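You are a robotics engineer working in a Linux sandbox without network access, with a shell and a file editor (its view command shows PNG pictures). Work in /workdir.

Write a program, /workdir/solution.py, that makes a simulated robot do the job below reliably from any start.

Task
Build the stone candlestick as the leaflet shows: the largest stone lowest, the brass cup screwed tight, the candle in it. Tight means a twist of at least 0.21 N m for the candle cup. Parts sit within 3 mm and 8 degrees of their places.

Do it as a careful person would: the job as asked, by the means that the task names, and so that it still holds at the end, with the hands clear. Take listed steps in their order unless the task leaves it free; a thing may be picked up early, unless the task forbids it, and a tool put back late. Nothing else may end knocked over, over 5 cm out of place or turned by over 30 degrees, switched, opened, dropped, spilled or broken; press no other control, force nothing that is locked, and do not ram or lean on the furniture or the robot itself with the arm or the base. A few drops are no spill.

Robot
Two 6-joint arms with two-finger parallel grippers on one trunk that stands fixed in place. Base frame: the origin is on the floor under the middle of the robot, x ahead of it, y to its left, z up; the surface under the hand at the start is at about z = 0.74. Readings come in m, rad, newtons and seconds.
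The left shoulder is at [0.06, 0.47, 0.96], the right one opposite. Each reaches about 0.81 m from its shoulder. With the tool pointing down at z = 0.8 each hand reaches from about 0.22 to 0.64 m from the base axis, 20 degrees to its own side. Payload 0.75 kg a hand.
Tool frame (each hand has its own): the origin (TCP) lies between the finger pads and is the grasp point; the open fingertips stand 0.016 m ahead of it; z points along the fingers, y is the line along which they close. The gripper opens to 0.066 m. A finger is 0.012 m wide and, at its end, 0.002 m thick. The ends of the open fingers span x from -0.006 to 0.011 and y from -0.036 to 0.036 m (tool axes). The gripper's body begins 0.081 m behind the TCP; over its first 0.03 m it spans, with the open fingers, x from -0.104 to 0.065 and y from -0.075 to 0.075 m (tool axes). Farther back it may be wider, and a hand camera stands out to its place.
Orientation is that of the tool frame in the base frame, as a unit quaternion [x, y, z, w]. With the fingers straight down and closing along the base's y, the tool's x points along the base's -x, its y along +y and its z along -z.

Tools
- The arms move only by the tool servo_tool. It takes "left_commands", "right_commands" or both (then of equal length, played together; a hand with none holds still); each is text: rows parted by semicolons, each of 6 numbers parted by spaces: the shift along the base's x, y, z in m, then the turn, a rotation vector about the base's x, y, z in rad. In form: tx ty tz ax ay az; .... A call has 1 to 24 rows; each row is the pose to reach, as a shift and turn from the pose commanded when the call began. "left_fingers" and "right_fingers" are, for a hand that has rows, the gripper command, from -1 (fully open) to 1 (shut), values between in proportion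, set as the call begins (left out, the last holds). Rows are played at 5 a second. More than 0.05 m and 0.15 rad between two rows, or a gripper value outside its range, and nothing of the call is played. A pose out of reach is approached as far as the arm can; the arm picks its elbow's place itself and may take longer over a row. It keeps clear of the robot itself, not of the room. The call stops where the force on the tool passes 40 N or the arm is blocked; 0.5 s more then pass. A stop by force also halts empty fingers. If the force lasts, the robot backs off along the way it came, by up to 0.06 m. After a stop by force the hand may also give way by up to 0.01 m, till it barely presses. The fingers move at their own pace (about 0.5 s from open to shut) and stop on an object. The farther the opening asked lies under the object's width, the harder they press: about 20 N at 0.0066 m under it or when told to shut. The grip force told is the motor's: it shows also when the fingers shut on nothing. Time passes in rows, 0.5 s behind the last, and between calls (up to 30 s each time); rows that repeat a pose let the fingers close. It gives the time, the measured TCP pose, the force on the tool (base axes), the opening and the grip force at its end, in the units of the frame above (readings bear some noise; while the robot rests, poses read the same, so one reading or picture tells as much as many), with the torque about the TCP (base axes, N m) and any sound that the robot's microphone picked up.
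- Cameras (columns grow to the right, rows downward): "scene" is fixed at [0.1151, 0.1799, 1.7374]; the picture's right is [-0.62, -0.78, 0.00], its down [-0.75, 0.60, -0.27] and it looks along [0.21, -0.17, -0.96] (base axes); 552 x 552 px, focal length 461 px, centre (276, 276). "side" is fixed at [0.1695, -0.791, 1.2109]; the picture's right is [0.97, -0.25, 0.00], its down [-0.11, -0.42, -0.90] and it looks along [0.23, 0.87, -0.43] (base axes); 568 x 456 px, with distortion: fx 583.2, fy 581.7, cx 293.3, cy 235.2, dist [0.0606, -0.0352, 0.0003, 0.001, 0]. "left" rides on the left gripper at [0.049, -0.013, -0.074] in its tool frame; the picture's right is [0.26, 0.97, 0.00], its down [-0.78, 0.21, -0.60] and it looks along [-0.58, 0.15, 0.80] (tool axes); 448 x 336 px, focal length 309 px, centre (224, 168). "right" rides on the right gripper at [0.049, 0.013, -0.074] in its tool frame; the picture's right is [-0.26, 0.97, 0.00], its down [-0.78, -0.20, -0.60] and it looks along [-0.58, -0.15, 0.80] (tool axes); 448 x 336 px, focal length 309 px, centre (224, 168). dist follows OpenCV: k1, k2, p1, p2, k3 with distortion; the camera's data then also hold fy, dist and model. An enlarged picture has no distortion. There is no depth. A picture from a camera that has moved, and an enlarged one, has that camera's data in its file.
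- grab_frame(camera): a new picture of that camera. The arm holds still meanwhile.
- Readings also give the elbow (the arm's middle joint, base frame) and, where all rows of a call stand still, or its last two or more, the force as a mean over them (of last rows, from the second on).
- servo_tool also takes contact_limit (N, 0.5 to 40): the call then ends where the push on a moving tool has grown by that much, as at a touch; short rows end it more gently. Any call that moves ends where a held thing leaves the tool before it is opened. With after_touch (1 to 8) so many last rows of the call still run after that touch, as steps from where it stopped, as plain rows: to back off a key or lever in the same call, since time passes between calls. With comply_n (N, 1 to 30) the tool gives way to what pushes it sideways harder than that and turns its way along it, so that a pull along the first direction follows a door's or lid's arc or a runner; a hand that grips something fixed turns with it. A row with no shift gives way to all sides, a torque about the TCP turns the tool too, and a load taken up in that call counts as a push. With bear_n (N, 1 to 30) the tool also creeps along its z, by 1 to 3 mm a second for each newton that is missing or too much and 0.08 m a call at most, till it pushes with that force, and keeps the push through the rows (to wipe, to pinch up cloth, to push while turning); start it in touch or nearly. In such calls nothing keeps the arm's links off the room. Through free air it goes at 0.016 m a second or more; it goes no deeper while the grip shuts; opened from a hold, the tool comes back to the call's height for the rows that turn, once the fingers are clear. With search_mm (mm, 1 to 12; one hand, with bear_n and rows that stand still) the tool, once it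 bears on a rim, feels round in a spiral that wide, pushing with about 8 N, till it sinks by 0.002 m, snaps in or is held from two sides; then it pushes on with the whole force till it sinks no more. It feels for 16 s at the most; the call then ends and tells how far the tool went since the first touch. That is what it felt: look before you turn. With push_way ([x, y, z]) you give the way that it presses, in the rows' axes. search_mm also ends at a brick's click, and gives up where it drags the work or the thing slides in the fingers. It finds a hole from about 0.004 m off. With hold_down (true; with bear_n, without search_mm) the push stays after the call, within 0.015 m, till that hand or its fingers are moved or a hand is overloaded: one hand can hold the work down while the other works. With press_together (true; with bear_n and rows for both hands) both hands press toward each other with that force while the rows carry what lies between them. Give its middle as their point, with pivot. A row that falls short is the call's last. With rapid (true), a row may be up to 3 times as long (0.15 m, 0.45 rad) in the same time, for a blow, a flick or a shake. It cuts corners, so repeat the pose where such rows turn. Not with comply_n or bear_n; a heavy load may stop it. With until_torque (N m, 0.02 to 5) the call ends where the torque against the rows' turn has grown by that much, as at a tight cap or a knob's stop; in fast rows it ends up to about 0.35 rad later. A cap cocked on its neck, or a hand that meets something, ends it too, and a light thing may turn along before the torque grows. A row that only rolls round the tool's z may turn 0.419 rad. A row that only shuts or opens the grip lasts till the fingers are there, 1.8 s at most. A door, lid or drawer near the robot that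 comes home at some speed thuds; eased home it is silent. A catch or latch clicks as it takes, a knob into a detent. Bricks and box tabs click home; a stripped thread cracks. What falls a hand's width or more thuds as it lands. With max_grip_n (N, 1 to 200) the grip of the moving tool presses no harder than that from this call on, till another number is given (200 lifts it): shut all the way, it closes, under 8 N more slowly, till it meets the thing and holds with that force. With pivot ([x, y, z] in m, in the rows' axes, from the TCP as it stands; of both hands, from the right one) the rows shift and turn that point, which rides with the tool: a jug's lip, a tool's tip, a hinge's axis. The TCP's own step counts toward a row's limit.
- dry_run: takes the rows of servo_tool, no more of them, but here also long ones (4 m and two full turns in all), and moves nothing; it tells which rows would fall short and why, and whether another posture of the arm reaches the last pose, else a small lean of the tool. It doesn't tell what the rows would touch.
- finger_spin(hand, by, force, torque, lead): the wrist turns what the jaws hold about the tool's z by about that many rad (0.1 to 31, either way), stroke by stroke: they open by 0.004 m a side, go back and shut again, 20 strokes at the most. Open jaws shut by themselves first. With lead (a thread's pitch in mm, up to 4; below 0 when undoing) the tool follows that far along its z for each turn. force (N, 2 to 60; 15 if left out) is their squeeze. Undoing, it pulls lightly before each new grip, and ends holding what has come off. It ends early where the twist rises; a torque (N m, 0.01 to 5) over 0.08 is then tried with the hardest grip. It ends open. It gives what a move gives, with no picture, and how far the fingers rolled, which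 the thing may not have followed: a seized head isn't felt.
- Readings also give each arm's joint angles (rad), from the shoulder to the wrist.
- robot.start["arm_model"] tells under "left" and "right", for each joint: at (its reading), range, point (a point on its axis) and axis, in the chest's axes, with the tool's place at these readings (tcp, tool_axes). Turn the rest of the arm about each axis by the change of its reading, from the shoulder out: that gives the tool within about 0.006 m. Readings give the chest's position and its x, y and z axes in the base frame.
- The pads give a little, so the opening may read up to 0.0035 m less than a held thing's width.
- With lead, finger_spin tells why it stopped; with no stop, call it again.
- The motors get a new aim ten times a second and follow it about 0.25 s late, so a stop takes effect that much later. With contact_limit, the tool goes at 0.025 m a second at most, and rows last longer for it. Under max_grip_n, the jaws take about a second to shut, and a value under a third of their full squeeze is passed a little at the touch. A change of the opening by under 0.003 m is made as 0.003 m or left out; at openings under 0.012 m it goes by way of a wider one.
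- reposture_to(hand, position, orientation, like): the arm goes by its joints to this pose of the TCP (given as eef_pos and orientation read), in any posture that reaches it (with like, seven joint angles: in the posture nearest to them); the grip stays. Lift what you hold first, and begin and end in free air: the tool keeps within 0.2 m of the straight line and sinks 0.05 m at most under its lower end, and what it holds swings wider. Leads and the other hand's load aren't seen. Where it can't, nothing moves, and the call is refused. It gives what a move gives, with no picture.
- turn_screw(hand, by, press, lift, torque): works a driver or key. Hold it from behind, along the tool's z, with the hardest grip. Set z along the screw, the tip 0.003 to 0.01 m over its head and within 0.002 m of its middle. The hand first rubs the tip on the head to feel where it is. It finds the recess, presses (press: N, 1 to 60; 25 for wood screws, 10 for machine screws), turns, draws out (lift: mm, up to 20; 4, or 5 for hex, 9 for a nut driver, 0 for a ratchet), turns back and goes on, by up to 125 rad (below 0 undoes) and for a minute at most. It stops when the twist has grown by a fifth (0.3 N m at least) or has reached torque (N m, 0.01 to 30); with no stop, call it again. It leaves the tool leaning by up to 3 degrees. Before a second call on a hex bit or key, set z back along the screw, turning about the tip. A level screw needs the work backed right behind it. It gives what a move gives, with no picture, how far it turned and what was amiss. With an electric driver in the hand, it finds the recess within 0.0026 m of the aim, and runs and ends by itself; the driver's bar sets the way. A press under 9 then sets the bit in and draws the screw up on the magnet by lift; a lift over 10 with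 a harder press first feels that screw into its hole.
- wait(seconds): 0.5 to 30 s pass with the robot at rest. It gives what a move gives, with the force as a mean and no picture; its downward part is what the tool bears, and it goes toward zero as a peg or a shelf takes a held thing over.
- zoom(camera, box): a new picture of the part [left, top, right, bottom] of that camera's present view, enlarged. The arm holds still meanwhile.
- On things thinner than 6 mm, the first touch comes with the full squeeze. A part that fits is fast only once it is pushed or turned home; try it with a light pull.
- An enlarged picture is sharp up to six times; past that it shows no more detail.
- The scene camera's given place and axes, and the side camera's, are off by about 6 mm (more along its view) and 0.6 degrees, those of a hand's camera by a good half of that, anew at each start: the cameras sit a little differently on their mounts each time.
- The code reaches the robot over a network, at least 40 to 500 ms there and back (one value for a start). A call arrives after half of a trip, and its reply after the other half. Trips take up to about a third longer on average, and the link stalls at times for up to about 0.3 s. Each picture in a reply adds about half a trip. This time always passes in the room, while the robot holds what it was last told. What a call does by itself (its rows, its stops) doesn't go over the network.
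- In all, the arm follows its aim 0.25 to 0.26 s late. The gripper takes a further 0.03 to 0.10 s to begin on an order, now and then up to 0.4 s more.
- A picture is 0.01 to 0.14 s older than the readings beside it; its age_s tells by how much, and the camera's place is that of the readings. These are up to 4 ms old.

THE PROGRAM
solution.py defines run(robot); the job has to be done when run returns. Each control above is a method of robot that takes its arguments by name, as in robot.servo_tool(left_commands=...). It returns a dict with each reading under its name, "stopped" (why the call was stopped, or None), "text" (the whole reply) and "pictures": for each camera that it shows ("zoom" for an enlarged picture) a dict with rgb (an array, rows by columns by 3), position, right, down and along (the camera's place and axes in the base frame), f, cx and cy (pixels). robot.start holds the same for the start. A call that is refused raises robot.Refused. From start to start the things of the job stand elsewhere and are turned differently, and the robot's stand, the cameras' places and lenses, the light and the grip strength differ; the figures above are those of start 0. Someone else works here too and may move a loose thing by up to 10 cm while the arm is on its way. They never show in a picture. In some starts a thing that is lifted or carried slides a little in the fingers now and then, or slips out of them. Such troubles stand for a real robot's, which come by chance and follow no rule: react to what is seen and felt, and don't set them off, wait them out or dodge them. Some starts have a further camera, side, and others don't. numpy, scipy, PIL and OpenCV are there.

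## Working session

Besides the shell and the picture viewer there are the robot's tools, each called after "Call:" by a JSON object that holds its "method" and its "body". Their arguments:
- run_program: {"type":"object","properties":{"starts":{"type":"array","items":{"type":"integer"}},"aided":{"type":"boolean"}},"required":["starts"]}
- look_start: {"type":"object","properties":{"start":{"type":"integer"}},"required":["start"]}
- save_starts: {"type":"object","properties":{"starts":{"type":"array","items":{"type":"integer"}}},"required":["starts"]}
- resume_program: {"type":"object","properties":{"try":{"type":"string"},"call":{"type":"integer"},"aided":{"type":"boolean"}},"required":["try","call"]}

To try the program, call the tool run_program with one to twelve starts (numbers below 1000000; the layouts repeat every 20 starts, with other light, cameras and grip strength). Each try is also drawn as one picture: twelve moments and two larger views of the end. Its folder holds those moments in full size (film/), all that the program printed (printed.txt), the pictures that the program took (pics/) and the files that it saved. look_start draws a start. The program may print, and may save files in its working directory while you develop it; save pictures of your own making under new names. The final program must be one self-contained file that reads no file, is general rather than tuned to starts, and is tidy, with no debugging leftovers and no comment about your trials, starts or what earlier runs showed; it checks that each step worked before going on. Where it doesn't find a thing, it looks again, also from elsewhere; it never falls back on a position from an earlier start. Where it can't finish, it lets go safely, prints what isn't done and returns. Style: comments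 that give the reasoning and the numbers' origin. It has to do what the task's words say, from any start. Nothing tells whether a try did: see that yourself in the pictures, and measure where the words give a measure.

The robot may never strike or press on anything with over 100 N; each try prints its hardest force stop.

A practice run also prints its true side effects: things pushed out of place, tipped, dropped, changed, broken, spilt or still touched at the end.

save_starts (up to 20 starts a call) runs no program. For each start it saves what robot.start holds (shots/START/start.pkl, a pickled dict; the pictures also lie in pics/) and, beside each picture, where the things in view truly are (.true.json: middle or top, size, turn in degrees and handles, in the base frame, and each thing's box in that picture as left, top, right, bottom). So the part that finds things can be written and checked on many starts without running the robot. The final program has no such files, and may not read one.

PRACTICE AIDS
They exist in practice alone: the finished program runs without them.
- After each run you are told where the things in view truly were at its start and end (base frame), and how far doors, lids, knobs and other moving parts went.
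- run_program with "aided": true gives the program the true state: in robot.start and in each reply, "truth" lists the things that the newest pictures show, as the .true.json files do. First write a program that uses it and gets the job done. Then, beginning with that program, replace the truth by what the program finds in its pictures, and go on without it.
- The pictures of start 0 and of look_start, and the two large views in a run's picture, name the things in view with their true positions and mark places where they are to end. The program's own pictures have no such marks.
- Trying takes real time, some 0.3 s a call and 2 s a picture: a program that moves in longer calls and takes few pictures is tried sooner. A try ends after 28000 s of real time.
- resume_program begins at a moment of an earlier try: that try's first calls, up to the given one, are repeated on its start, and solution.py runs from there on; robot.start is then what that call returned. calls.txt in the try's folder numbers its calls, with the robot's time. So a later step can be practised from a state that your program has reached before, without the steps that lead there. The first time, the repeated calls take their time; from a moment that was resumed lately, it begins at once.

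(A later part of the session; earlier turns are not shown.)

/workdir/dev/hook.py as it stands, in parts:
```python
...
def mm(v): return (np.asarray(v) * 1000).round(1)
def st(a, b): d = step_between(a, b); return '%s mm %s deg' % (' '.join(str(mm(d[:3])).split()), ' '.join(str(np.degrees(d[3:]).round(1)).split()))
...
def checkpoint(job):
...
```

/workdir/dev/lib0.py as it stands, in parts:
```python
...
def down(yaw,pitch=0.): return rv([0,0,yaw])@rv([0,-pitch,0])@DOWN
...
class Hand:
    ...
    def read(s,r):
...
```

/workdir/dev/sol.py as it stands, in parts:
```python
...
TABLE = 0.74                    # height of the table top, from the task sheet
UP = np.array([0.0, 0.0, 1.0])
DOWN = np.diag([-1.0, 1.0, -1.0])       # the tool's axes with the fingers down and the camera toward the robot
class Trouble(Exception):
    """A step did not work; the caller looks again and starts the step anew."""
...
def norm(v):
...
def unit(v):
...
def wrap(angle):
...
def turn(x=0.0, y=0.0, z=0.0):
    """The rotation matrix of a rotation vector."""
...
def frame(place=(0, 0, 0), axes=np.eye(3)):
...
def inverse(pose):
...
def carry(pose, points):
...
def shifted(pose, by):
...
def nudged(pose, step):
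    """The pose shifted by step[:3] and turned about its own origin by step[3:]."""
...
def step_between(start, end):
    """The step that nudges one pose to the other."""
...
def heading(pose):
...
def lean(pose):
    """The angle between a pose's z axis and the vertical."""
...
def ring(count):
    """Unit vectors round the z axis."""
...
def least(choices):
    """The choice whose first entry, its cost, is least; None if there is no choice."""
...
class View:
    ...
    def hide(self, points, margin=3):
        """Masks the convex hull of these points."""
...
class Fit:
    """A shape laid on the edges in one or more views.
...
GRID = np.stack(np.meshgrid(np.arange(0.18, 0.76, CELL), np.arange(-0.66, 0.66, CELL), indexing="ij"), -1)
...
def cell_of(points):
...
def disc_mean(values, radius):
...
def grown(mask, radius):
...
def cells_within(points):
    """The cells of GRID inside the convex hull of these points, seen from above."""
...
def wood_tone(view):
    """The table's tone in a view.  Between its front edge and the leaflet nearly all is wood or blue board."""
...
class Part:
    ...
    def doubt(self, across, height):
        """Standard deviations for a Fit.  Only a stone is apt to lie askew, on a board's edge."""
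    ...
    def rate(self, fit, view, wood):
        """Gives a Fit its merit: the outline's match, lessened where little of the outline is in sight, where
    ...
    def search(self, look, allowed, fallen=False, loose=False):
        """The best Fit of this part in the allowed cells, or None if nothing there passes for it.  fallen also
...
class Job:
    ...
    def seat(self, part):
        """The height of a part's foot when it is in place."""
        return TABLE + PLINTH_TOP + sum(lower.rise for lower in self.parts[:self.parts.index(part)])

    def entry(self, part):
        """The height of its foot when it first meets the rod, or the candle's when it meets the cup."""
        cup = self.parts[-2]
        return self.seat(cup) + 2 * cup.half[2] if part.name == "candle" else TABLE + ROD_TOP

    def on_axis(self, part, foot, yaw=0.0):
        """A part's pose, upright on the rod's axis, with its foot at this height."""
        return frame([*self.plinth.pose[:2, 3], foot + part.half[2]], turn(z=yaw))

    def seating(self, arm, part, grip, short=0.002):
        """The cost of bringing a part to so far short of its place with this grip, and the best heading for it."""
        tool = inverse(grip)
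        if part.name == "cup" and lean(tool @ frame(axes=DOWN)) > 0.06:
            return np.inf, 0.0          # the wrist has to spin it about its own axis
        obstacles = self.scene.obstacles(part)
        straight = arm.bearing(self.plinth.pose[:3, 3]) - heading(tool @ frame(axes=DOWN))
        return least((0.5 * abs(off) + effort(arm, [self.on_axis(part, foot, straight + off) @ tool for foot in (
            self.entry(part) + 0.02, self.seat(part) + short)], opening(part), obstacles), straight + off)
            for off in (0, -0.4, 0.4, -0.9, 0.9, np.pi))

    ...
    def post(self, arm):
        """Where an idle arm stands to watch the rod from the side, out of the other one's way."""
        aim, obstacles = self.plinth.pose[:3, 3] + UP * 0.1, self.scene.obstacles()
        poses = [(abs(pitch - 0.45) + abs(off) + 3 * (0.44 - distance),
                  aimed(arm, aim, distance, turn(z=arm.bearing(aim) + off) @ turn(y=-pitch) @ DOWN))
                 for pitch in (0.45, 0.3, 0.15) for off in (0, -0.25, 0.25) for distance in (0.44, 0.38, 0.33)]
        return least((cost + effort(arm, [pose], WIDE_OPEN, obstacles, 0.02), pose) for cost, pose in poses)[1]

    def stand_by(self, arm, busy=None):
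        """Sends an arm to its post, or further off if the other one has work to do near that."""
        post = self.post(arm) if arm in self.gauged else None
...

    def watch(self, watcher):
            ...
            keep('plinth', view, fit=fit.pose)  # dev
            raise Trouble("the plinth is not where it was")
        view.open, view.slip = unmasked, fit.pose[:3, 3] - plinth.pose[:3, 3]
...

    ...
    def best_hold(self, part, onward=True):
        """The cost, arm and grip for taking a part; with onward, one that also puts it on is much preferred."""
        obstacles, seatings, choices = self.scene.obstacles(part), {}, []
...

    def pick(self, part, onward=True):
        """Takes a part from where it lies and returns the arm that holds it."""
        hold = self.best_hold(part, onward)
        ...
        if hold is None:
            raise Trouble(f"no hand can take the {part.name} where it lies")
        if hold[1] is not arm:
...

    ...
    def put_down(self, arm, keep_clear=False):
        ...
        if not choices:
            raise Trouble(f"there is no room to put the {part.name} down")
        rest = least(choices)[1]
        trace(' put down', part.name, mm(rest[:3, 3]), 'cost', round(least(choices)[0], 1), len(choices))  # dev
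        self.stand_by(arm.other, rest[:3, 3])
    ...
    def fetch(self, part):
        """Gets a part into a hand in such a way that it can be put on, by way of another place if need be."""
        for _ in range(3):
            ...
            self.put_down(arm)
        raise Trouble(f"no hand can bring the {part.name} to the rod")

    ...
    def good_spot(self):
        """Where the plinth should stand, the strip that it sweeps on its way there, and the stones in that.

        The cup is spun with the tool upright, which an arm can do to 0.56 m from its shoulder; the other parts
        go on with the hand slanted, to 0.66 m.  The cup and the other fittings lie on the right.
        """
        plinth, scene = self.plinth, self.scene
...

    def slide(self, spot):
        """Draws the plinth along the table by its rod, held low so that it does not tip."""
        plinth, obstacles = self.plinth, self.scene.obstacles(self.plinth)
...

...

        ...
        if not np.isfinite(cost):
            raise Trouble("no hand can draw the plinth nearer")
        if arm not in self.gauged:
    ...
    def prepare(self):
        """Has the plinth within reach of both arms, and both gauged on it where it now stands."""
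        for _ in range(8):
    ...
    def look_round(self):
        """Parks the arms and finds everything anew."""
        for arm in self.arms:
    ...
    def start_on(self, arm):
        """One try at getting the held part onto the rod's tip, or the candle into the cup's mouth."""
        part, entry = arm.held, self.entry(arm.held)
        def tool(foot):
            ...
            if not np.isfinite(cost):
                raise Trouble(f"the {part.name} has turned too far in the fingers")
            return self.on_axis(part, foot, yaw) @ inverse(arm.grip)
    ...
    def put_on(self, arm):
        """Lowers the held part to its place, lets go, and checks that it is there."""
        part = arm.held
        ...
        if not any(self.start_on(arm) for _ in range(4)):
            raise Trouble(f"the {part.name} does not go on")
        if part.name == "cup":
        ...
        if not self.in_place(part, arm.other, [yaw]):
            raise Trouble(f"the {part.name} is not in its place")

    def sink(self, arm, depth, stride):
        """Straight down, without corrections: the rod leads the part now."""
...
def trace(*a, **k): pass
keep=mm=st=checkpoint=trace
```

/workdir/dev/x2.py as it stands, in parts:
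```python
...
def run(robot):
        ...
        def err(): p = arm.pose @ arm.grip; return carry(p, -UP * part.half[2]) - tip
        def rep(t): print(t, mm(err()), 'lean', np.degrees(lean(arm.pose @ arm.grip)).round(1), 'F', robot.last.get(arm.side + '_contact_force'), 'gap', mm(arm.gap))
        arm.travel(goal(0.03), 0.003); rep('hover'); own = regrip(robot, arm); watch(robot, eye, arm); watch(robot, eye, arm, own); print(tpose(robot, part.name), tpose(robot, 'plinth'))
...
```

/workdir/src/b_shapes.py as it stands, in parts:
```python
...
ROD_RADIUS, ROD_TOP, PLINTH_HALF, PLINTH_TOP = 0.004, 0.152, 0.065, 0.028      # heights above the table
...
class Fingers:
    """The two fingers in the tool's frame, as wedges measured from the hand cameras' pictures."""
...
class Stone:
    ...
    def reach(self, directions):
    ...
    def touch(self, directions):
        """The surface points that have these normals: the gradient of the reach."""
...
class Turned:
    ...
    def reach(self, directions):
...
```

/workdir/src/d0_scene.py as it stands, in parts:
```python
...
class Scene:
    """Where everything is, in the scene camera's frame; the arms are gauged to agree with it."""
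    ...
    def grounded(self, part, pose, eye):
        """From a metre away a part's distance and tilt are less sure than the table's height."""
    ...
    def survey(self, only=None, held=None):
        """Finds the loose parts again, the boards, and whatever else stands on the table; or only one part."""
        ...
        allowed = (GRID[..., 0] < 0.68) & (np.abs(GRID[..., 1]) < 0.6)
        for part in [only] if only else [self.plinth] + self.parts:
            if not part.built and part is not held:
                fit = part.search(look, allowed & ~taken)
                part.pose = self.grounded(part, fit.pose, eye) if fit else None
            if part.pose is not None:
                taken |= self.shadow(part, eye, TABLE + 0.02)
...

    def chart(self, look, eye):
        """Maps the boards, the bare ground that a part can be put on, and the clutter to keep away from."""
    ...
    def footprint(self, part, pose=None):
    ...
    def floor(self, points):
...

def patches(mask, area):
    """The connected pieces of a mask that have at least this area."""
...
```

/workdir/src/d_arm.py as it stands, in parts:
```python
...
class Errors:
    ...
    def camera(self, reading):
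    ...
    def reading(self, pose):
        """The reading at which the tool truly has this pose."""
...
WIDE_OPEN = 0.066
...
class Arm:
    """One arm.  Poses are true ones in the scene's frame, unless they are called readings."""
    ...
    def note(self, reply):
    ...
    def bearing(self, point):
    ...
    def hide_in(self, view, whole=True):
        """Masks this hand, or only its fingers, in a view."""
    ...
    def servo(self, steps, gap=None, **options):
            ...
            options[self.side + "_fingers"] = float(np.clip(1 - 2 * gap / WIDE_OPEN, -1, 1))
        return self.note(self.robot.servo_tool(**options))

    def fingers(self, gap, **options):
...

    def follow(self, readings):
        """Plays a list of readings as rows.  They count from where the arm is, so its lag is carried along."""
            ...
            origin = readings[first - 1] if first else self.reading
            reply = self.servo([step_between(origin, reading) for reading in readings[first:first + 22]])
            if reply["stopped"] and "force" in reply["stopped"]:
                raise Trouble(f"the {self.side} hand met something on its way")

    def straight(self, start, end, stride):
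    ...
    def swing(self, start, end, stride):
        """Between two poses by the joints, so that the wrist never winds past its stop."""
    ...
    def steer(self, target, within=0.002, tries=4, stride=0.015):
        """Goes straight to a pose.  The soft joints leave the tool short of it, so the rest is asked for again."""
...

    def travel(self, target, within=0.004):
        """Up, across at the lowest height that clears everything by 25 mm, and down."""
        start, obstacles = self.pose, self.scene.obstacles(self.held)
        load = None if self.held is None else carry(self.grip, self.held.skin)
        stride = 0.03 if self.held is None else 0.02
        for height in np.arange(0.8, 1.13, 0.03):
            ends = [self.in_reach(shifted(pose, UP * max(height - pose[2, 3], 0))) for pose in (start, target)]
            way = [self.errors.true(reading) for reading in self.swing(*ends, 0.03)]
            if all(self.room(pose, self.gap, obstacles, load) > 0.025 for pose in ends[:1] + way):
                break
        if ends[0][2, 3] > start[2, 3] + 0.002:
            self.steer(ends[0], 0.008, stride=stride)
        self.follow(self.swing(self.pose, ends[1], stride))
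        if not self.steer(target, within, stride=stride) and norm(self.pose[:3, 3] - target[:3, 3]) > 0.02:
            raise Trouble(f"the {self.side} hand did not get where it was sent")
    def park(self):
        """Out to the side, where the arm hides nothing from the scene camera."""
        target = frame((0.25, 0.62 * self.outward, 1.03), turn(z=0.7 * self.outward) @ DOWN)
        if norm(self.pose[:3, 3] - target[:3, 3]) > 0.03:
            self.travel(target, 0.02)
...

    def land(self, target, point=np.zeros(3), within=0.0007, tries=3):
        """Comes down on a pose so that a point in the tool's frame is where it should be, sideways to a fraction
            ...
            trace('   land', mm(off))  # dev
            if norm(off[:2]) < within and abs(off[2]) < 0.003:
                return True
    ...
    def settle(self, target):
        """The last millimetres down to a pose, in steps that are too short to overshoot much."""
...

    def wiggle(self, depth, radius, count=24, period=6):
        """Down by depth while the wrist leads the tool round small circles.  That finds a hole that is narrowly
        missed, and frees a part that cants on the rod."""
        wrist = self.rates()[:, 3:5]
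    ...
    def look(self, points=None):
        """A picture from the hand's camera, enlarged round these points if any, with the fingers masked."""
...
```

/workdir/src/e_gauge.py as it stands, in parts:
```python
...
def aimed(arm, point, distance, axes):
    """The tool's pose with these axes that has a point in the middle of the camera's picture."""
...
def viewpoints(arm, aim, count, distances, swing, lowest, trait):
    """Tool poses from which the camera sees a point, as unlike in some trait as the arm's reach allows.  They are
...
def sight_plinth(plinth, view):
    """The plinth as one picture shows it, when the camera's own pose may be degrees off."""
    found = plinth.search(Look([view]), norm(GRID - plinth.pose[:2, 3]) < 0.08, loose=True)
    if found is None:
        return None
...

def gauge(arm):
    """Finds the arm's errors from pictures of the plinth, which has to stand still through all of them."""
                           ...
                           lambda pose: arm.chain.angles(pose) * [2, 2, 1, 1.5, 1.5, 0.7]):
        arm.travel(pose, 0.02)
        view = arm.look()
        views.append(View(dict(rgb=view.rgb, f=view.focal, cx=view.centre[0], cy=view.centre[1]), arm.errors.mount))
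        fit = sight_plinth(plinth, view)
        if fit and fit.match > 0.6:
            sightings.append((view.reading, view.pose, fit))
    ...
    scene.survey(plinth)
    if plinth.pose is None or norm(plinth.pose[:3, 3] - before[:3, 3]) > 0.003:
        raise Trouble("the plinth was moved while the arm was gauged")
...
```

```bash
cd /workdir && cat > src/f_hand.py <<'EOF'


# ------------------------------------------------------------------------------------------------- taking hold
PAD = np.array([0.003, 0.0, 0.009])     # where a part is met, in the tool's frame: 7 mm behind the fingertips
PLAY = 0.0004                           # what is left of an arm's errors once it is gauged


def waist(part, closing):
    """For fingers that close along this line in a part's frame: the middle between the points where they meet
    it, its width there, and how far these points are from lying opposite one another."""
    ends = np.outer([1, -1], unit(closing * [1, 1, 0]))
    width = part.shape.reach(ends).sum()
    if not isinstance(part.shape, Stone):
        return UP * part.hold, width, 0.0
    touches = part.shape.touch(ends)
    return touches.mean(0), width, norm(np.cross(touches[0] - touches[1], ends[0]))


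def opening(part, grip):
    return min(waist(part, grip[1, :3])[1] + 0.013, WIDE_OPEN)


def holds(part):
    """The ways to hold a part, cheapest first: a cost, the hand's slant, and the part's pose in the tool's frame.
    A pitch above 0 lowers the camera's side of the hand.  A stone may be taken with a roll as well."""
    rolls, choices = (0, -0.15, 0.15, -0.3, 0.3) if isinstance(part.shape, Stone) else (0,), []
    for closing in np.arange(16) * np.pi / 8:
        middle, width, skew = waist(part, turn(z=closing)[:, 0])
        # Both points of touch have to lie on the pads, and the open fingers need 4 mm a side.
        if skew > 0.01 or width > WIDE_OPEN - 0.008:
            continue
        for pitch, roll in itertools.product((0, 0.15, 0.3, 0.45, 0.6, 0.8, -0.2, -0.4, -0.8), rolls):
            axes = turn(z=closing - np.pi / 2) @ turn(y=-pitch) @ turn(x=roll) @ DOWN
            # The cup has to sit on the wrist's own axis, and the fingertips stay 2.5 mm above any part's foot.
            tool = frame(middle - axes @ (PAD * [part.name != "cup", 1, 1]), axes)
            low = carry(tool, Fingers.tip)[:, 2].min() + part.half[2]
            cost = 2 * pitch ** 2 + 5 * abs(roll) + 200 * skew + 100 * (width - 2 * part.half[1])
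            choices.append((cost, (pitch, roll), inverse(shifted(tool, UP * max(0.0025 - low, 0)))))
    return sorted(choices, key=lambda choice: choice[0])


def effort(arm, poses, gap, obstacles, least_room=0.001):
    """A cost for passing through some tool poses, from the joints' strain and the want of room; or infinity."""
    strain = max(arm.strain(pose) for pose in poses)
    room = min(arm.room(pose, gap, obstacles) for pose in poses) if strain < 1 else 0
    return 1.5 * strain ** 2 + least_room / room if room > least_room else np.inf


def above_ground(arm, tool, gap):
    """How far a tool pose has to be raised for the fingertips to clear the table and the boards."""
    return max(0.0016 - arm.room(tool, gap, np.zeros((0, 3))), 0)


def examine(arm, part):
    """Two close views from different sides give a part's place, its tilt, and which way round a stone lies."""
    views = []
    for pose in viewpoints(arm, part.pose[:3, 3], 2, (0.17, 0.22), 0.7, TABLE + 0.08,
                           lambda pose: pose[:3, :3] @ arm.errors.mount[:3, 2]):
        arm.travel(pose, 0.02)
        views.append(arm.look())
    if len(views) < 2:
        raise Trouble(f"the {part.name} lies where no hand can look at it")
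    ways = [turn(z=way) @ turn(*tilt) for way in (0, np.pi) for tilt in ((0, 0), *(0.25 * ring(4)[:, :2]))]
    fits = [Fit(part.shape, part.pose @ frame(axes=way), views, part.doubt(0.006, 0.004), 0.01, PLAY)
            for way in (ways if isinstance(part.shape, Stone) else ways[:1])]
    fit = max(fits, key=lambda each: each.match)
    trace('  examine', part.name, np.round(fit.matches, 2), st(part.pose, fit.pose), 'at', mm(fit.pose[:3, 3]), 'lean', np.degrees(lean(fit.pose)).round())  # dev
    for view in views: keep('exam', view, part=part.name, fit=fit.pose)  # dev
    if min(fit.matches) < 0.5:
        raise Trouble(f"the {part.name} is not where it was")
    part.pose = fit.pose
    return views


def take(arm, part, grip, views):
    """Comes down on a part, looking again on the way, grips it and lifts it clear of its place."""
    arm.fingers(opening(part, grip))
    arm.travel(shifted(part.pose @ inverse(grip), UP * 0.035), 0.008)
    for _ in range(4):
        view = arm.look()
        fit = Fit(part.shape, part.pose, views + [view], part.doubt(0.003, 0.002), 0.004, PLAY)
        trace('  near', np.round(fit.matches, 2), st(part.pose, fit.pose))  # dev
        keep('near', view, part=part.name, fit=fit.pose)  # dev
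        if fit.matches[-1] < 0.4:
            raise Trouble(f"the {part.name} is not where it was")
        part.pose = fit.pose
        target = part.pose @ inverse(grip)
        if norm(carry(target, PAD) - carry(arm.pose, PAD)) < 0.0025:
            break
        arm.land(shifted(target, UP * 0.003), PAD, 0.001)
        arm.settle(target)
    else:
        raise Trouble(f"the fingers do not get round the {part.name}")
    # The closing fingers push the part to their middle.
    grip = inverse(arm.pose) @ part.pose
    middle = carry(grip, waist(part, grip[1, :3])[0])
    trace('  waist in tool', mm(middle))  # dev
    arm.held, arm.grip, part.pose = part, shifted(grip, [0, -middle[1], 0]), None
    arm.fingers(0.0)
    # Pegs and the candle's ring hold a part for the first 20 mm, so those are taken slowly and straight up.
    arm.steer(shifted(arm.pose, UP * 0.03), 0.006, stride=0.004)
    in_hand(arm)


def in_hand(arm):
    """Measures how the part sits in the fingers.  Held at two points it may slide, or pivot about their line."""
    part = arm.held
    middle, width, _ = waist(part, arm.grip[1, :3])
    if arm.gap < width - 0.01:
        raise arm.lost()
    view, pivot, best = arm.look(), frame(carry(arm.grip, middle)), None
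    for angle, slide in itertools.product((0, -0.15, 0.15, -0.3, 0.3, -0.5, 0.5), (0, 0.006)):
        guess = view.tool @ pivot @ frame(axes=turn(y=angle)) @ inverse(pivot) @ arm.grip
        fit = Fit(part.shape, shifted(guess, -UP * slide), [view], [0.0015] * 3 + [0.06] * 3, 0.003, PLAY / 4)
        best = fit if best is None or fit.match > best.match + 0.03 else best
        if best.match > 0.85:
            break
    trace('  in hand', round(best.match, 2), st(arm.grip, inverse(view.tool) @ best.pose), 'gap', mm(arm.gap))  # dev
    keep('held', view, part=part.name, fit=best.pose)  # dev
    if best.match < 0.4:
        raise Trouble(f"the {part.name} does not sit in the fingers as it should")
    arm.grip = inverse(view.tool) @ best.pose
    return best.pose


def release(arm):
    """Opens the fingers, and leaves the part where it is."""
    part = arm.held
    part.pose, arm.held = arm.pose @ arm.grip, None
    arm.fingers(opening(part, arm.grip))
EOF
python3 - <<'EOF'
s=open('/workdir/src/d_arm.py').read()
s=s.replace('''        return self.note(self.robot.servo_tool(**options))
''','''        reply = self.note(self.robot.servo_tool(**options))
        if self.held and "left the tool" in (reply["stopped"] or ""):
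            raise self.lost()
        if "force" in (reply["stopped"] or ""):
            raise Trouble(f"the {self.side} hand met something on its way")
        return reply

    def lost(self):
        part, self.held = self.held, None
        return Trouble(f"the {part.name} slipped out of the fingers")
''')
s=s.replace('''            reply = self.servo([step_between(origin, reading) for reading in readings[first:first + 22]])
            if reply["stopped"] and "force" in reply["stopped"]:
                raise Trouble(f"the {self.side} hand met something on its way")
''','''            self.servo([step_between(origin, reading) for reading in readings[first:first + 22]])
''')
s=s.replace("within=0.0007, tries=3):","within=0.0006, tries=4):").replace("and abs(off[2]) < 0.003:","and -0.003 < off[2] < 0.004:")
s=s.replace('''        """Out to the side, where the arm hides nothing from the scene camera."""
        target = frame((0.25, 0.62 * self.outward, 1.03), turn(z=0.7 * self.outward) @ DOWN)
''','''        """Out to the side, where the arm hides nothing from the scene camera; with a load, low over the table."""
        place = (0.38, 0.54 * self.outward, 0.93) if self.held else (0.25, 0.62 * self.outward, 1.03)
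        target = frame(place, turn(z=0.7 * self.outward * (self.held is None)) @ DOWN)
''')
s=s.replace('''    def wiggle(self, depth, radius, count=24, period=6):
        """Down by depth while the wrist leads the tool round small circles.  That finds a hole that is narrowly
        missed, and frees a part that cants on the rod."""''','''    def sink(self, depth, stride):
        """Straight down, without corrections, which would only strain against the rod."""
        self.follow(self.straight(self.pose, shifted(self.pose, -UP * depth), stride))

    def wiggle(self, depth, radius=0.002, count=24, period=6):
        """Down by depth while the wrist leads the tool round small circles.  That frees a part that cants."""''')
open('/workdir/src/d_arm.py','w').write(s)
EOF
cat > src/g_job.py <<'EOF'


# ------------------------------------------------------------------------------------------------- the job
SHORT = 0.008       # how far a part may slide down the rod by itself, where the hand has no room to follow
WOUND = 2.4         # how far the wrist rolls either way in a stroke; its stops are at 3
THREAD = 0.00125    # the pitch of an M8 thread, for a rod of 8 mm
TWIST = 0.3         # N m; tight is 0.21, and the margin is for the friction in the wrist's reading


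class Job:
    def __init__(self, robot):
        self.robot, self.scene = robot, Scene(robot)
        self.plinth, self.parts = self.scene.plinth, self.scene.parts
        self.cup, self.candle = self.parts[-2:]
        self.left, self.right = self.arms = [Arm(robot, side, self.scene) for side in ("left", "right")]
        self.left.other, self.right.other = self.right, self.left
        self.gauged = {}                # for each arm, where the plinth stood when it was gauged
        self.squint = {}                # and how far off it has seen the plinth from its post since

    # ---- the stack

    def seat(self, part):
        """The height of a part's foot when it is in place."""
        return TABLE + PLINTH_TOP + sum(lower.rise for lower in self.parts[:self.parts.index(part)])

    def entry(self, part):
        """The height of its foot when it first meets the rod, or the candle's when it meets the cup."""
        return self.seat(self.cup) + 2 * self.cup.half[2] if part is self.candle else TABLE + ROD_TOP

    def on_axis(self, part, foot, yaw=0.0):
        """A part's pose, upright on the rod's axis, with its foot at this height."""
        return frame([*self.plinth.pose[:2, 3], foot + part.half[2]], turn(z=yaw))

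    def seating(self, arm, part, grip, short=0.002):
        """The cost of bringing a part to so far short of its place with this grip, and the best heading for it."""
        tool, offs = inverse(grip), (0, -0.4, 0.4, -0.9, 0.9, np.pi)
        if part is self.cup:            # the wrist starts wound back, and spins it about its own axis
            offs = (WOUND,)
            if lean(tool @ frame(axes=DOWN)) > 0.06:
                return np.inf, 0.0
        obstacles, gap = self.scene.obstacles(part), opening(part, grip)
        straight = arm.bearing(self.plinth.pose[:3, 3]) - heading(tool @ frame(axes=DOWN))
        feet = self.entry(part) + 0.02, self.seat(part) + short
        return least((0.5 * abs(off) + effort(arm, [self.on_axis(part, foot, straight + off) @ tool for foot in feet],
                                              gap, obstacles), straight + off) for off in offs)

    # ---- watching

    def post(self, arm):
        """Where an idle arm stands to watch the rod from the side, out of the other one's way."""
        aim, obstacles = self.plinth.pose[:3, 3] + UP * 0.1, self.scene.obstacles()
        poses = [(abs(pitch - 0.45) + abs(off) + 3 * (0.44 - distance),
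                  aimed(arm, aim, distance, turn(z=arm.bearing(aim) + off) @ turn(y=-pitch) @ DOWN))
                 for pitch in (0.45, 0.3, 0.15) for off in (0, -0.25, 0.25) for distance in (0.44, 0.38, 0.33)]
        return least((cost + effort(arm, [pose], WIDE_OPEN, obstacles, 0.02), pose) for cost, pose in poses)[1]

    def stand_by(self, arm, busy=None):
        """Sends an arm to its post, or further off if the other one has work to do near that."""
        post = self.post(arm) if arm in self.gauged else None
        if post is None or (busy is not None and norm(post[:2, 3] - busy[:2]) < 0.25):
            arm.park()
        elif norm(arm.pose[:3, 3] - post[:3, 3]) > 0.03:
            arm.travel(post, 0.02, WIDE_OPEN)

    def watch(self, watcher):
        """A view of the whole candlestick.  The plinth in it sets the view right, and shows if it was nudged."""
        plinth, worker = self.plinth, watcher.other
        top = ROD_TOP + 0.05 + 0.08 * self.cup.built
        view = watcher.look(carry(plinth.pose, np.vstack([plinth.shape.corners, 0.05 * ring(4) + UP * top])))
        if norm(worker.pose[:2, 3] - plinth.pose[:2, 3]) < 0.1:
            worker.hide_in(view)
        unmasked = view.open.copy()
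        for part in self.parts:
            if part.built or part is worker.held:
                view.hide(carry(part.pose if part.built else worker.pose @ worker.grip, part.skin))
        fit = Fit(plinth.shape, plinth.pose, [view], [0.002, 0.002, 0.0001, 0.002, 0.002, 0.05], 0.005)
        slip = (fit.pose[:3, 3] - plinth.pose[:3, 3]) * [1, 1, 0]
        trace('  watch', round(fit.match, 2), st(plinth.pose, fit.pose))  # dev
        if fit.match < 0.5:
            keep('plinth', view, fit=fit.pose)  # dev
            raise Trouble("the plinth is not where it was")
        # A gauged arm is good to 1.5 mm; up to that, what it first sees amiss is its own error.
        squint = self.squint.setdefault(watcher, slip * (norm(slip) < 0.0015))
        self.scene.move_plinth(frame(plinth.pose[:3, 3] + slip - squint, turn(z=heading(fit.pose))))
        view.open, view.pose = unmasked, shifted(view.pose, -squint)
        return view

    def sight(self, arm):
        """Measures a held part from two sides.  Its own hand's camera says how it sits in the fingers; the other
        one, which has the rod in the same picture, says by how much the arm's reading is off.  Returns that."""
        guess = in_hand(arm)
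        view = self.watch(arm.other)
        fit = Fit(arm.held.shape, guess, [view], [0.0007] * 3 + [0.004] * 3, 0.003, PLAY / 2)
        trace('  sight', round(fit.match, 2), st(guess, fit.pose), 'foot', mm(carry(fit.pose, -UP * arm.held.half[2]) - self.plinth.pose[:3, 3] - UP * (self.entry(arm.held) - TABLE)), 'lean', np.degrees(lean(fit.pose)).round(1))  # dev
        keep('side', view, part=arm.held.name, fit=fit.pose)  # dev
        foot = -UP * arm.held.half[2]
        return (carry(fit.pose, foot) - carry(guess, foot)) * (fit.match > 0.5)

    def on_rod(self, part, view, yaws, heights):
        """The best Fit of a part on the rod's axis, at about these heights above its place; or None."""
        wood = wood_tone(view)
        fits = [Fit(part.shape, self.on_axis(part, self.seat(part) + height, yaw), [view],
                    [0.0004, 0.0004, 0.002, 0.02, 0.02, 0.2], 0.003, PLAY / 2) for yaw in yaws for height in heights]
        fit = max((part.rate(each, view, wood) for each in fits), key=lambda each: each.merit)
        trace('  on rod', part.name, round(fit.match, 2), round(fit.merit, 2), st(self.on_axis(part, self.seat(part), yaws[0]), fit.pose))  # dev
        keep('placed', view, part=part.name, fit=fit.pose)  # dev
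        fit.proud = fit.pose[2, 3] - part.half[2] - self.seat(part)
        return fit if fit.merit > 0.25 else None

    def in_place(self, part, watcher, yaws):
        """Whether a part is seen on the stack, as level and as low as the task wants; if so it counts as built."""
        fit = self.on_rod(part, self.watch(watcher), yaws, (0, 0.004))
        if fit and fit.proud < 0.0025 and lean(fit.pose) < 0.12:
            part.pose, part.built = fit.pose, True
            self.plinth.shape.built = min(self.seat(part) + 2 * part.half[2] - TABLE, ROD_TOP)
        return part.built

    # ---- fetching

    def best_hold(self, part, onward=True):
        """The cost, arm and grip for taking a part; with onward, one that also puts it on is much preferred."""
        obstacles, seatings, best = self.scene.obstacles(part), {}, None
        for (cost, slant, grip), arm in itertools.product(holds(part), self.arms):
            if best and cost > best[0]:
                break
            tool, gap = part.pose @ inverse(grip), opening(part, grip)
            if arm.strain(tool) >= 1:
                continue
            # Beside a board's edge the fingertips may have to stay higher; 4 mm of that still leaves them a bite.
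            lift = above_ground(arm, tool, gap)
            tool = shifted(tool, UP * lift)
            cost += 200 * lift + effort(arm, [shifted(tool, UP * height) for height in (0, 0.02, 0.04)], gap, obstacles)
            if np.isfinite(cost) and lift < 0.004:
                grip = inverse(tool) @ part.pose
                if onward and (arm, slant) not in seatings:
                    seatings[arm, slant] = min(self.seating(arm, part, grip)[0], 10)
                twist = abs(wrap(heading(tool @ frame(axes=DOWN)) - arm.bearing(tool[:3, 3])))
                best = least(filter(None, [best, (cost + 0.1 * twist + seatings.get((arm, slant), 0), arm, grip)]))
        return best

    def pick(self, part, onward=True):
        """Takes a part from where it lies and returns the arm that holds it."""
        hold = self.best_hold(part, onward)
        arm = hold[1] if hold else min(self.arms, key=lambda each: norm(each.chain.shoulder - part.pose[:3, 3]))
        for _ in range(2):
            if arm not in self.gauged:
                self.gauge(arm)
            self.stand_by(arm.other, part.pose[:3, 3])
            views = examine(arm, part)
            hold = self.best_hold(part, onward)
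            if hold is None:
                break
            if hold[1] is arm:
                trace(' take', part.name, arm.side, 'cost', round(hold[0], 2), 'slant', np.degrees(lean(inverse(hold[2]) @ frame(axes=DOWN))).round())  # dev
                take(arm, part, hold[2], views)
                return arm
            arm = hold[1]
        raise Trouble(f"no hand can take the {part.name} where it lies")

    def gauge(self, arm):
        self.gauged.pop(arm, None)
        self.squint.pop(arm, None)
        arm.other.park()
        misses = gauge(arm)
        trace('gauge', arm.side, misses, np.degrees(arm.errors.values[:6]))  # dev
        self.gauged[arm] = self.plinth.pose

    def resting_place(self, arm, keep_clear):
        """A pose for the held part on free, level ground, from where it can be taken to the rod."""
        part, scene = arm.held, self.scene
        taken = np.any([scene.footprint(other) for other in [self.plinth] + self.parts if other.pose is not None], 0)
        taken |= keep_clear
        level = ~grown(scene.boards, 0.7 * part.half[0] + 0.006) | ~grown(~scene.boards, 0.7 * part.half[0] + 0.006)
        free = level & ~grown(taken, part.half[0] + 0.015) & ~grown(~scene.ground, part.half[0] + 0.03)
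        # The best place is near, neither cramped nor at full stretch, and leaves the hand room on every side.
        costs = (norm(GRID - arm.pose[:2, 3]) + 3 * np.abs(norm(GRID - arm.chain.shoulder[:2]) - 0.48)
                 + 3 * disc_mean(taken | ~scene.ground, 0.1) + np.where(free & (GRID[..., 0] > 0.28), 0, np.inf))
        obstacles, gap, choices = scene.obstacles(part), opening(part, arm.grip), []
        while np.isfinite(costs.min()) and (len(choices) < 4 or least(choices)[0] > 10 and len(choices) < 60):
            spot = GRID[np.unravel_index(costs.argmin(), costs.shape)]
            cost, costs[norm(GRID - spot) < 0.05] = costs.min(), np.inf
            straight = arm.bearing(np.r_[spot, 0]) - heading(inverse(arm.grip) @ frame(axes=DOWN))
            for off in (0, -0.8, 0.8, -1.57, 1.57, np.pi):
                part.pose = frame([*spot, scene.floor(spot) + part.half[2]], turn(z=straight + off))
                tool = part.pose @ inverse(arm.grip)
                lift = above_ground(arm, tool, gap)
                here = effort(arm, [shifted(tool, UP * (lift + height)) for height in (0.001, 0.03)], gap, obstacles)
                if np.isfinite(here):
                    choices.append((cost + here + 0.2 * abs(off) + 100 * lift + (self.best_hold(part) or [20])[0],
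                                    part.pose))
                    if not isinstance(part.shape, Stone):
                        break
        part.pose = None
        if not choices:
            raise Trouble(f"there is no room to put the {part.name} down")
        trace(' put down', part.name, mm(least(choices)[1][:3, 3]), 'cost', round(least(choices)[0], 1), len(choices))  # dev
        return least(choices)[1]

    def put_down(self, arm, keep_clear=False):
        part, rest = arm.held, self.resting_place(arm, keep_clear)
        self.stand_by(arm.other, rest[:3, 3])
        arm.travel(shifted(rest @ inverse(arm.grip), UP * 0.03), 0.008)
        in_hand(arm)
        tool = rest @ inverse(arm.grip)
        tool = shifted(tool, UP * above_ground(arm, tool, opening(part, arm.grip)))
        arm.land(shifted(tool, UP * 0.005), PAD, 0.003)
        # 1.5 mm too far: the soft joints make that a touch of 1 N.
        arm.sink(arm.pose[2, 3] - tool[2, 3] + 0.0015, 0.002)
        release(arm)
        part.pose[2, 3] = rest[2, 3]
        arm.steer(shifted(arm.pose, UP * 0.035), 0.01)

    def fetch(self, part):
        """Gets a part into a hand in such a way that it can be put on, by way of another place if need be."""
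        for _ in range(3):
            arm = self.pick(part)
            if np.isfinite(self.seating(arm, part, arm.grip, SHORT)[0]):
                return arm
            self.put_down(arm)
        raise Trouble(f"no hand can bring the {part.name} to the rod")

    # ---- the plinth

    def good_spot(self):
        """Where the plinth should stand, the strip that it sweeps on its way there, and the stones in that.

        The cup is spun with the tool upright, which an arm can do to 0.56 m from its shoulder; the other parts
        go on with the hand slanted, to 0.66 m.  The cup and the other fittings lie on the right.
        """
        plinth, scene = self.plinth, self.scene
        near, far = (norm(GRID - arm.chain.shoulder[:2]) for arm in (self.right, self.left))
        costs = (np.maximum(near - 0.535, 0) / 0.02) ** 2 + (np.maximum(far - 0.6, 0) / 0.05) ** 2
        here = plinth.pose[:2, 3]
        loose = [part for part in self.parts if not part.built and part.pose is not None]
        prints, walls = [scene.footprint(part) for part in loose], grown(scene.boards | ~scene.ground, 0.006)
        corners = carry(plinth.pose, plinth.shape.corners * 1.06)
        walls &= ~grown(cells_within(corners), 0.008)
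        choices = [(costs[cell_of(here)] - 1, here, None, [])]
        for spot in GRID[::5, ::5][(costs < costs[cell_of(here)] - 1)[::5, ::5] & (costs < 6)[::5, ::5]]:
            moved = corners + np.r_[spot - here, 0]
            strip = cells_within(np.vstack([corners, moved]))
            if spot[0] > 0.33 and not (strip & walls).any():
                strip = grown(strip, 0.008) | grown(cells_within(moved), 0.025)
                blocking = [part for part, cells in zip(loose, prints) if (cells & strip).any()]
                if all(isinstance(part.shape, Stone) for part in blocking):
                    choices.append((costs[cell_of(spot)] + 3 * norm(spot - here) + 0.7 * len(blocking),
                                    spot, strip, blocking))
        return least(choices)[1:]

    def slide(self, spot):
        """Draws the plinth along the table by its rod, held low so that it does not tip."""
        plinth, obstacles = self.plinth, self.scene.obstacles(self.plinth)
        height = max(0.065, plinth.shape.built + 0.015)

        def tools(arm, pitch):
            axes = turn(z=arm.bearing(plinth.pose[:3, 3])) @ turn(y=-pitch) @ DOWN
            first = frame(plinth.pose[:3, 3] + UP * height, axes)
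            return [shifted(first, np.r_[spot - plinth.pose[:2, 3], 0] * share) for share in (0, 0.5, 1)]

        cost, arm, pitch = least((effort(arm, tools(arm, pitch), 0.03, obstacles) + abs(pitch - 0.6), arm, pitch)
                                 for arm in self.arms for pitch in (0.6, 0.7, 0.8))
        trace('slide', arm.side, round(cost, 2), pitch, mm(plinth.pose[:2, 3]), mm(spot))  # dev
        if not np.isfinite(cost):
            raise Trouble("no hand can draw the plinth nearer")
        if arm not in self.gauged:
            self.gauge(arm)
        arm.other.park()
        start, _, end = tools(arm, pitch)
        back = -0.06 * unit(start[:3, 2] * [1, 1, 0]) + UP * 0.02
        arm.travel(shifted(start, back), gap=WIDE_OPEN)
        view = arm.look()
        fit = Fit(plinth.shape, plinth.pose, [view], plinth.doubt(0.003, 0.003), 0.005)
        trace(' rod', round(fit.match, 2), st(plinth.pose, fit.pose))  # dev
        keep('rod', view, fit=fit.pose)  # dev
        if fit.match < 0.4:
            raise Trouble("the plinth is not where it was")
        arm.steer(start, 0.002, stride=0.008)
        arm.fingers(0.0)
        trace(' gap', mm(arm.gap))  # dev
        held = 0.003 < arm.gap < 0.012
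        if held:
            arm.steer(end, 0.005, 2, stride=0.005)
        arm.fingers(WIDE_OPEN)
        arm.steer(shifted(arm.pose, back), 0.008)
        self.scene.move_plinth(shifted(plinth.pose, np.r_[spot - plinth.pose[:2, 3], 0] * held))
        self.look_round()

    def prepare(self):
        """Has the plinth within reach of both arms, and both gauged on it where it now stands."""
        for _ in range(8):
            spot, strip, blocking = self.good_spot()
            if strip is not None: trace('spot', mm(spot), [part.name for part in blocking])  # dev
            if blocking:
                self.put_down(self.pick(blocking[0], onward=False), strip)
            elif strip is not None:
                self.slide(spot)
            else:
                break
        for arm in self.arms:
            if arm not in self.gauged or norm(self.gauged[arm][:3, 3] - self.plinth.pose[:3, 3]) > 0.02:
                self.gauge(arm)

    def look_round(self):
        """Parks the arms and finds everything anew."""
        for arm in self.arms:
            arm.park()
        self.scene.survey(held=self.left.held or self.right.held)
        trace('survey', mm(self.plinth.pose[:2, 3]) if self.plinth.pose is not None else '', 'missing', [part.name for part in [self.plinth] + self.parts if part.pose is None])  # dev

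    # ---- building

    def start_on(self, arm, aside):
        """One try at getting the held part onto the rod's tip, or the candle into the cup's mouth."""
        part, entry, foot = arm.held, self.entry(arm.held), -UP * arm.held.half[2]

        def tool(height):
            cost, yaw = self.seating(arm, part, arm.grip, SHORT)
            if not np.isfinite(cost):
                raise Trouble(f"the {part.name} has turned too far in the fingers")
            return self.on_axis(part, entry + height, yaw) @ inverse(arm.grip)

        if norm(tool(0)[:2, 3] - arm.pose[:2, 3]) > 0.02:
            arm.travel(tool(0.03), 0.008)
            in_hand(arm)
        arm.land(tool(0.014), carry(arm.grip, foot), 0.004, 2)
        error = self.sight(arm)
        arm.land(shifted(tool(0.005), aside - error), carry(arm.grip, foot))
        # Going 8 mm too far is a push of 6 N if the hole is missed; more would wrench the part round.
        arm.sink(carry(arm.pose @ arm.grip, foot)[2] + error[2] - entry + (0.005 if part is self.cup else 0.008), 0.001)
        off = carry(in_hand(arm), foot) + error - [*self.plinth.pose[:2, 3], entry]
        trace('  started', mm(off), 'hand', mm(arm.pose[2, 3]))  # dev
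        if off[2] < (0 if part is self.cup else -0.003) and norm(off[:2]) < 0.003:
            return True
        trace('  MISSED')  # dev
        keep('side', self.watch(arm.other), part=part.name, fit=arm.pose @ arm.grip)  # dev
        arm.steer(shifted(arm.pose, UP * 0.03), 0.008, stride=0.006)
        return False

    def lower(self, arm):
        """Leads a part down the rod to its place, or as near as the hand has room."""
        part, obstacles = arm.held, self.scene.obstacles(arm.held)
        for attempt in range(3):
            way = (arm.pose @ arm.grip)[2, 3] - part.half[2] - self.seat(part)
            cramped = arm.room(shifted(arm.pose, -UP * (way - 0.002)), opening(part, arm.grip), obstacles) < 0.001
            trace('  lower', mm(way), 'cramped' * int(cramped))  # dev
            if way < (SHORT + 0.002 if cramped else 0.002):
                return
            depth = way - SHORT if cramped else way + 0.002
            if attempt:
                arm.wiggle(min(depth, 0.02))
            else:
                arm.sink(depth, 0.004)
            in_hand(arm)

    def put_on(self, arm):
        """Lowers the held part to its place, lets go, and checks that it is there."""
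        part = arm.held
        self.stand_by(arm.other)
        if not any(self.start_on(arm, aside) for aside in np.vstack([np.zeros((2, 3)), 0.001 * ring(4)])):
            raise Trouble(f"the {part.name} does not go on")
        if part is self.cup:
            self.screw(arm)
        else:
            self.lower(arm)
            release(arm)
        clear = max(self.entry(part), self.seat(part) + 2 * part.half[2]) + 0.035
        arm.steer(shifted(arm.pose, UP * (clear - arm.pose[2, 3])), 0.01, stride=0.01)
        if not self.in_place(part, arm.other, [heading(part.pose)]):
            raise Trouble(f"the {part.name} is not in its place")

    def roll(self, arm, to, step, lead=0.0, **options):
        """Rolls the wrist to an angle, in rows of so many rad; tells whether a rising twist stopped it."""
        way = to - arm.chain.angles(arm.reading)[5]
        calls = int(abs(way) / 3) + 1
        for _ in range(calls):
            angles = np.linspace(0, way / calls, int(abs(way / calls) / step) + 2)[1:]
            reply = arm.servo(np.outer(angles, np.kron([lead / (2 * np.pi), 1], arm.reading[:3, 2])), **options)
            if options: trace('   roll', np.round(arm.chain.angles(arm.reading)[5], 2), 'z', mm(arm.pose[2, 3]), 'T', reply[arm.side + '_ft_torque'], 'F', reply[arm.side + '_contact_force'], 'gap', mm(arm.gap))  # dev
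            if reply["stopped"]:
                return True
        return False

    def screw(self, arm):
        """Turns the cup down, stroke by stroke, until it is tight twice running."""
        checkpoint(self)  # dev
        tight = 0
        for stroke in range(10):
            if stroke:
                self.roll(arm, -WOUND, 0.4)
                arm.fingers(0.0)
                arm.held = self.cup
            tight = tight + 1 if self.roll(arm, WOUND, 0.135, THREAD, until_torque=TWIST) else 0
            release(arm)
            self.on_rod(self.cup, self.watch(arm.other), [0], (0, 0.003, 0.006))
            if tight == 2:
                return

    def recover(self):
        """After a trouble: the hands free and out of the way, and everything found anew."""
        self.look_round()
        for arm in self.arms:
            if arm.held:
                self.put_down(arm)

    def build(self):
        self.look_round()
        for part in self.parts:
            if part.built: continue  # dev
            trace('==', part.name)  # dev
            checkpoint(self)  # dev
            for attempt in range(4):
                try:
                    if attempt:
                        self.recover()
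                    if part.pose is None:
                        raise RuntimeError("not found")
                    self.prepare()
                    self.put_on(self.fetch(part))
                    break
                except Trouble as trouble:
                    trace('TROUBLE', trouble)  # dev
            else:
                raise RuntimeError("gave up")
        for arm in self.arms:
            arm.park()
EOF
python3 - <<'EOF'
s=open('/workdir/src/d_arm.py').read()
s=s.replace('''    def travel(self, target, within=0.004):
        """Up, across at the lowest height that clears everything by 25 mm, and down."""
''','''    def travel(self, target, within=0.004, gap=None):
        """Up, across at the lowest height that clears everything by 25 mm, and down; the fingers go to a gap."""
''')
s=s.replace('''            if all(self.room(pose, self.gap, obstacles, load) > 0.025 for pose in ends[:1] + way):
''','''            if all(self.room(pose, max(gap or 0, self.gap), obstacles, load) > 0.025 for pose in ends[:1] + way):
''')
s=s.replace('''        self.follow(self.swing(self.pose, ends[1], stride))
''','''        self.follow(self.swing(self.pose, ends[1], stride), gap)
''')
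s=s.replace("def follow(self, readings):","def follow(self, readings, gap=None):").replace("for reading in readings[first:first + 22]])","for reading in readings[first:first + 22]], gap)")
s=s.replace("np.arange(0.8, 1.13, 0.03)","np.arange(0.82, 1.13, 0.03)")
open('/workdir/src/d_arm.py','w').write(s)
s=open('/workdir/src/e_gauge.py').read()
s=s.replace("        arm.travel(pose, 0.02)\n","        arm.travel(pose, 0.02, WIDE_OPEN)\n")
s=s.replace('''        fit = sight_plinth(plinth, view)
''','''        keep('gauge', view, fit=plinth.pose)  # dev
        fit = sight_plinth(plinth, view)
''')
open('/workdir/src/e_gauge.py','w').write(s)
s=open('/workdir/src/f_hand.py').read()
s=s.replace("        arm.travel(pose, 0.02)\n","        arm.travel(pose, 0.02, WIDE_OPEN)\n")
s=s.replace('''    arm.fingers(opening(part, grip))
    arm.travel(shifted(part.pose @ inverse(grip), UP * 0.035), 0.008)
''','''    arm.travel(shifted(part.pose @ inverse(grip), UP * 0.035), 0.008, opening(part, grip))
''')
open('/workdir/src/f_hand.py','w').write(s)
s=open('/workdir/src/d0_scene.py').read()
s=s.replace('''        for part in [only] if only else [self.plinth] + self.parts:
            if not part.built and part is not held:
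                fit = part.search(look, allowed & ~taken)
                part.pose = self.grounded(part, fit.pose, eye) if fit else None
''','''        for view in look.views[:3 * (not only)]: keep('tile', view)  # dev
        for part in [only] if only else [self.plinth] + self.parts:
            if not part.built and part is not held:
                fit = part.search(look, allowed & ~taken)
                if part is not self.plinth:
                    part.pose = self.grounded(part, fit.pose, eye) if fit else None
                elif fit:
                    self.move_plinth(self.grounded(part, fit.pose, eye))
                else:
                    raise Trouble("the plinth is not to be seen")
''')
s=s.replace('''    def chart(self, look, eye):''','''    def move_plinth(self, pose):
        """Gives the plinth a new pose, by the least turn that its four like sides allow; the stack goes along."""
        if self.plinth.pose is not None:
            pose = squared(pose, self.plinth.pose)
            for part in self.parts:
                if part.built:
                    part.pose = pose @ inverse(self.plinth.pose) @ part.pose
        self.plinth.pose = pose

    def chart(self, look, eye):''')
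s=s.replace('''def patches(mask, area):''','''def squared(pose, like):
    """A pose, turned by the quarter turns that bring its heading nearest to another's."""
    return pose @ frame(axes=turn(z=round(wrap(heading(like) - heading(pose)) / (np.pi / 2)) * np.pi / 2))


def patches(mask, area):''')
open('/workdir/src/d0_scene.py','w').write(s)
s=open('/workdir/src/e_gauge.py').read()
a=s.index("    if found is None:"); b=s.index("def gauge(arm)")
s=s[:a]+"    return found and Fit(plinth.shape, squared(found.pose, plinth.pose), [view], [0.02] * 3 + [0.1] * 3, 0.002)\n\n\n"+s[b:]
s=s.replace("plinth.pose is None or norm","norm")
open('/workdir/src/e_gauge.py','w').write(s)
EOF
python3 dev/build.py hook && python3 dev/p1.py "[2,6,7,11,12,16]"
```

```text
1597 lines
2 [38. -4.] 17 [0.6, 0.54]  gre:l1.0/26 whi:l2.1/9 red:-- tan:l1.2/17 bla:l1.8/17 col:r0.2/0 dri:r0.2/0 cup:r0.2/0 can:r0.1/0 3.5s
6 [38. -4.] 15 [0.6, 0.54]  gre:l3.0/27 whi:l1.5/17 red:-- tan:l1.8/17 bla:l0.8/17 col:r0.3/0 dri:r0.2/0 cup:r0.1/0 can:r0.1/0 4.6s
7 [36.  1.] 21 [0.55, 0.57]  gre(25):l2.7/27 whi(15):l1.7/0 red:-- tan:l0.8/0 bla:l0.6/0 col:r0.3/9 dri:r0.2/9 cup:r0.2/9 can:r0.2/9 3.3s
11 [34. -7.] 6 [0.61, 0.49]  gre(6):l2.0/27 whi:l0.9/17 red:l1.0/17 tan:l2.5/17 bla:l0.8/17 col:r0.3/0 dri:r0.2/0 cup:r0.2/0 can:r0.1/0 4.1s
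12 [38. -4.] 10 [0.6, 0.54]  gre(21):l2.2/27 whi:l1.2/17 red:l2.6/12 tan(29):l2.3/19 bla:l0.8/17 col:r0.3/0 dri:r0.2/0 cup:r0.1/0 can:r0.1/0 4.3s
16 [41. -7.] 12 [0.64, 0.53]  gre:l2.3/26 whi:l1.1/26 red(21):r0.4/0 tan:r0.8/9 bla:l1.3/26 col:r0.3/0 dri:r0.2/0 cup:r0.1/0 can:r0.1/0 3.0s
```

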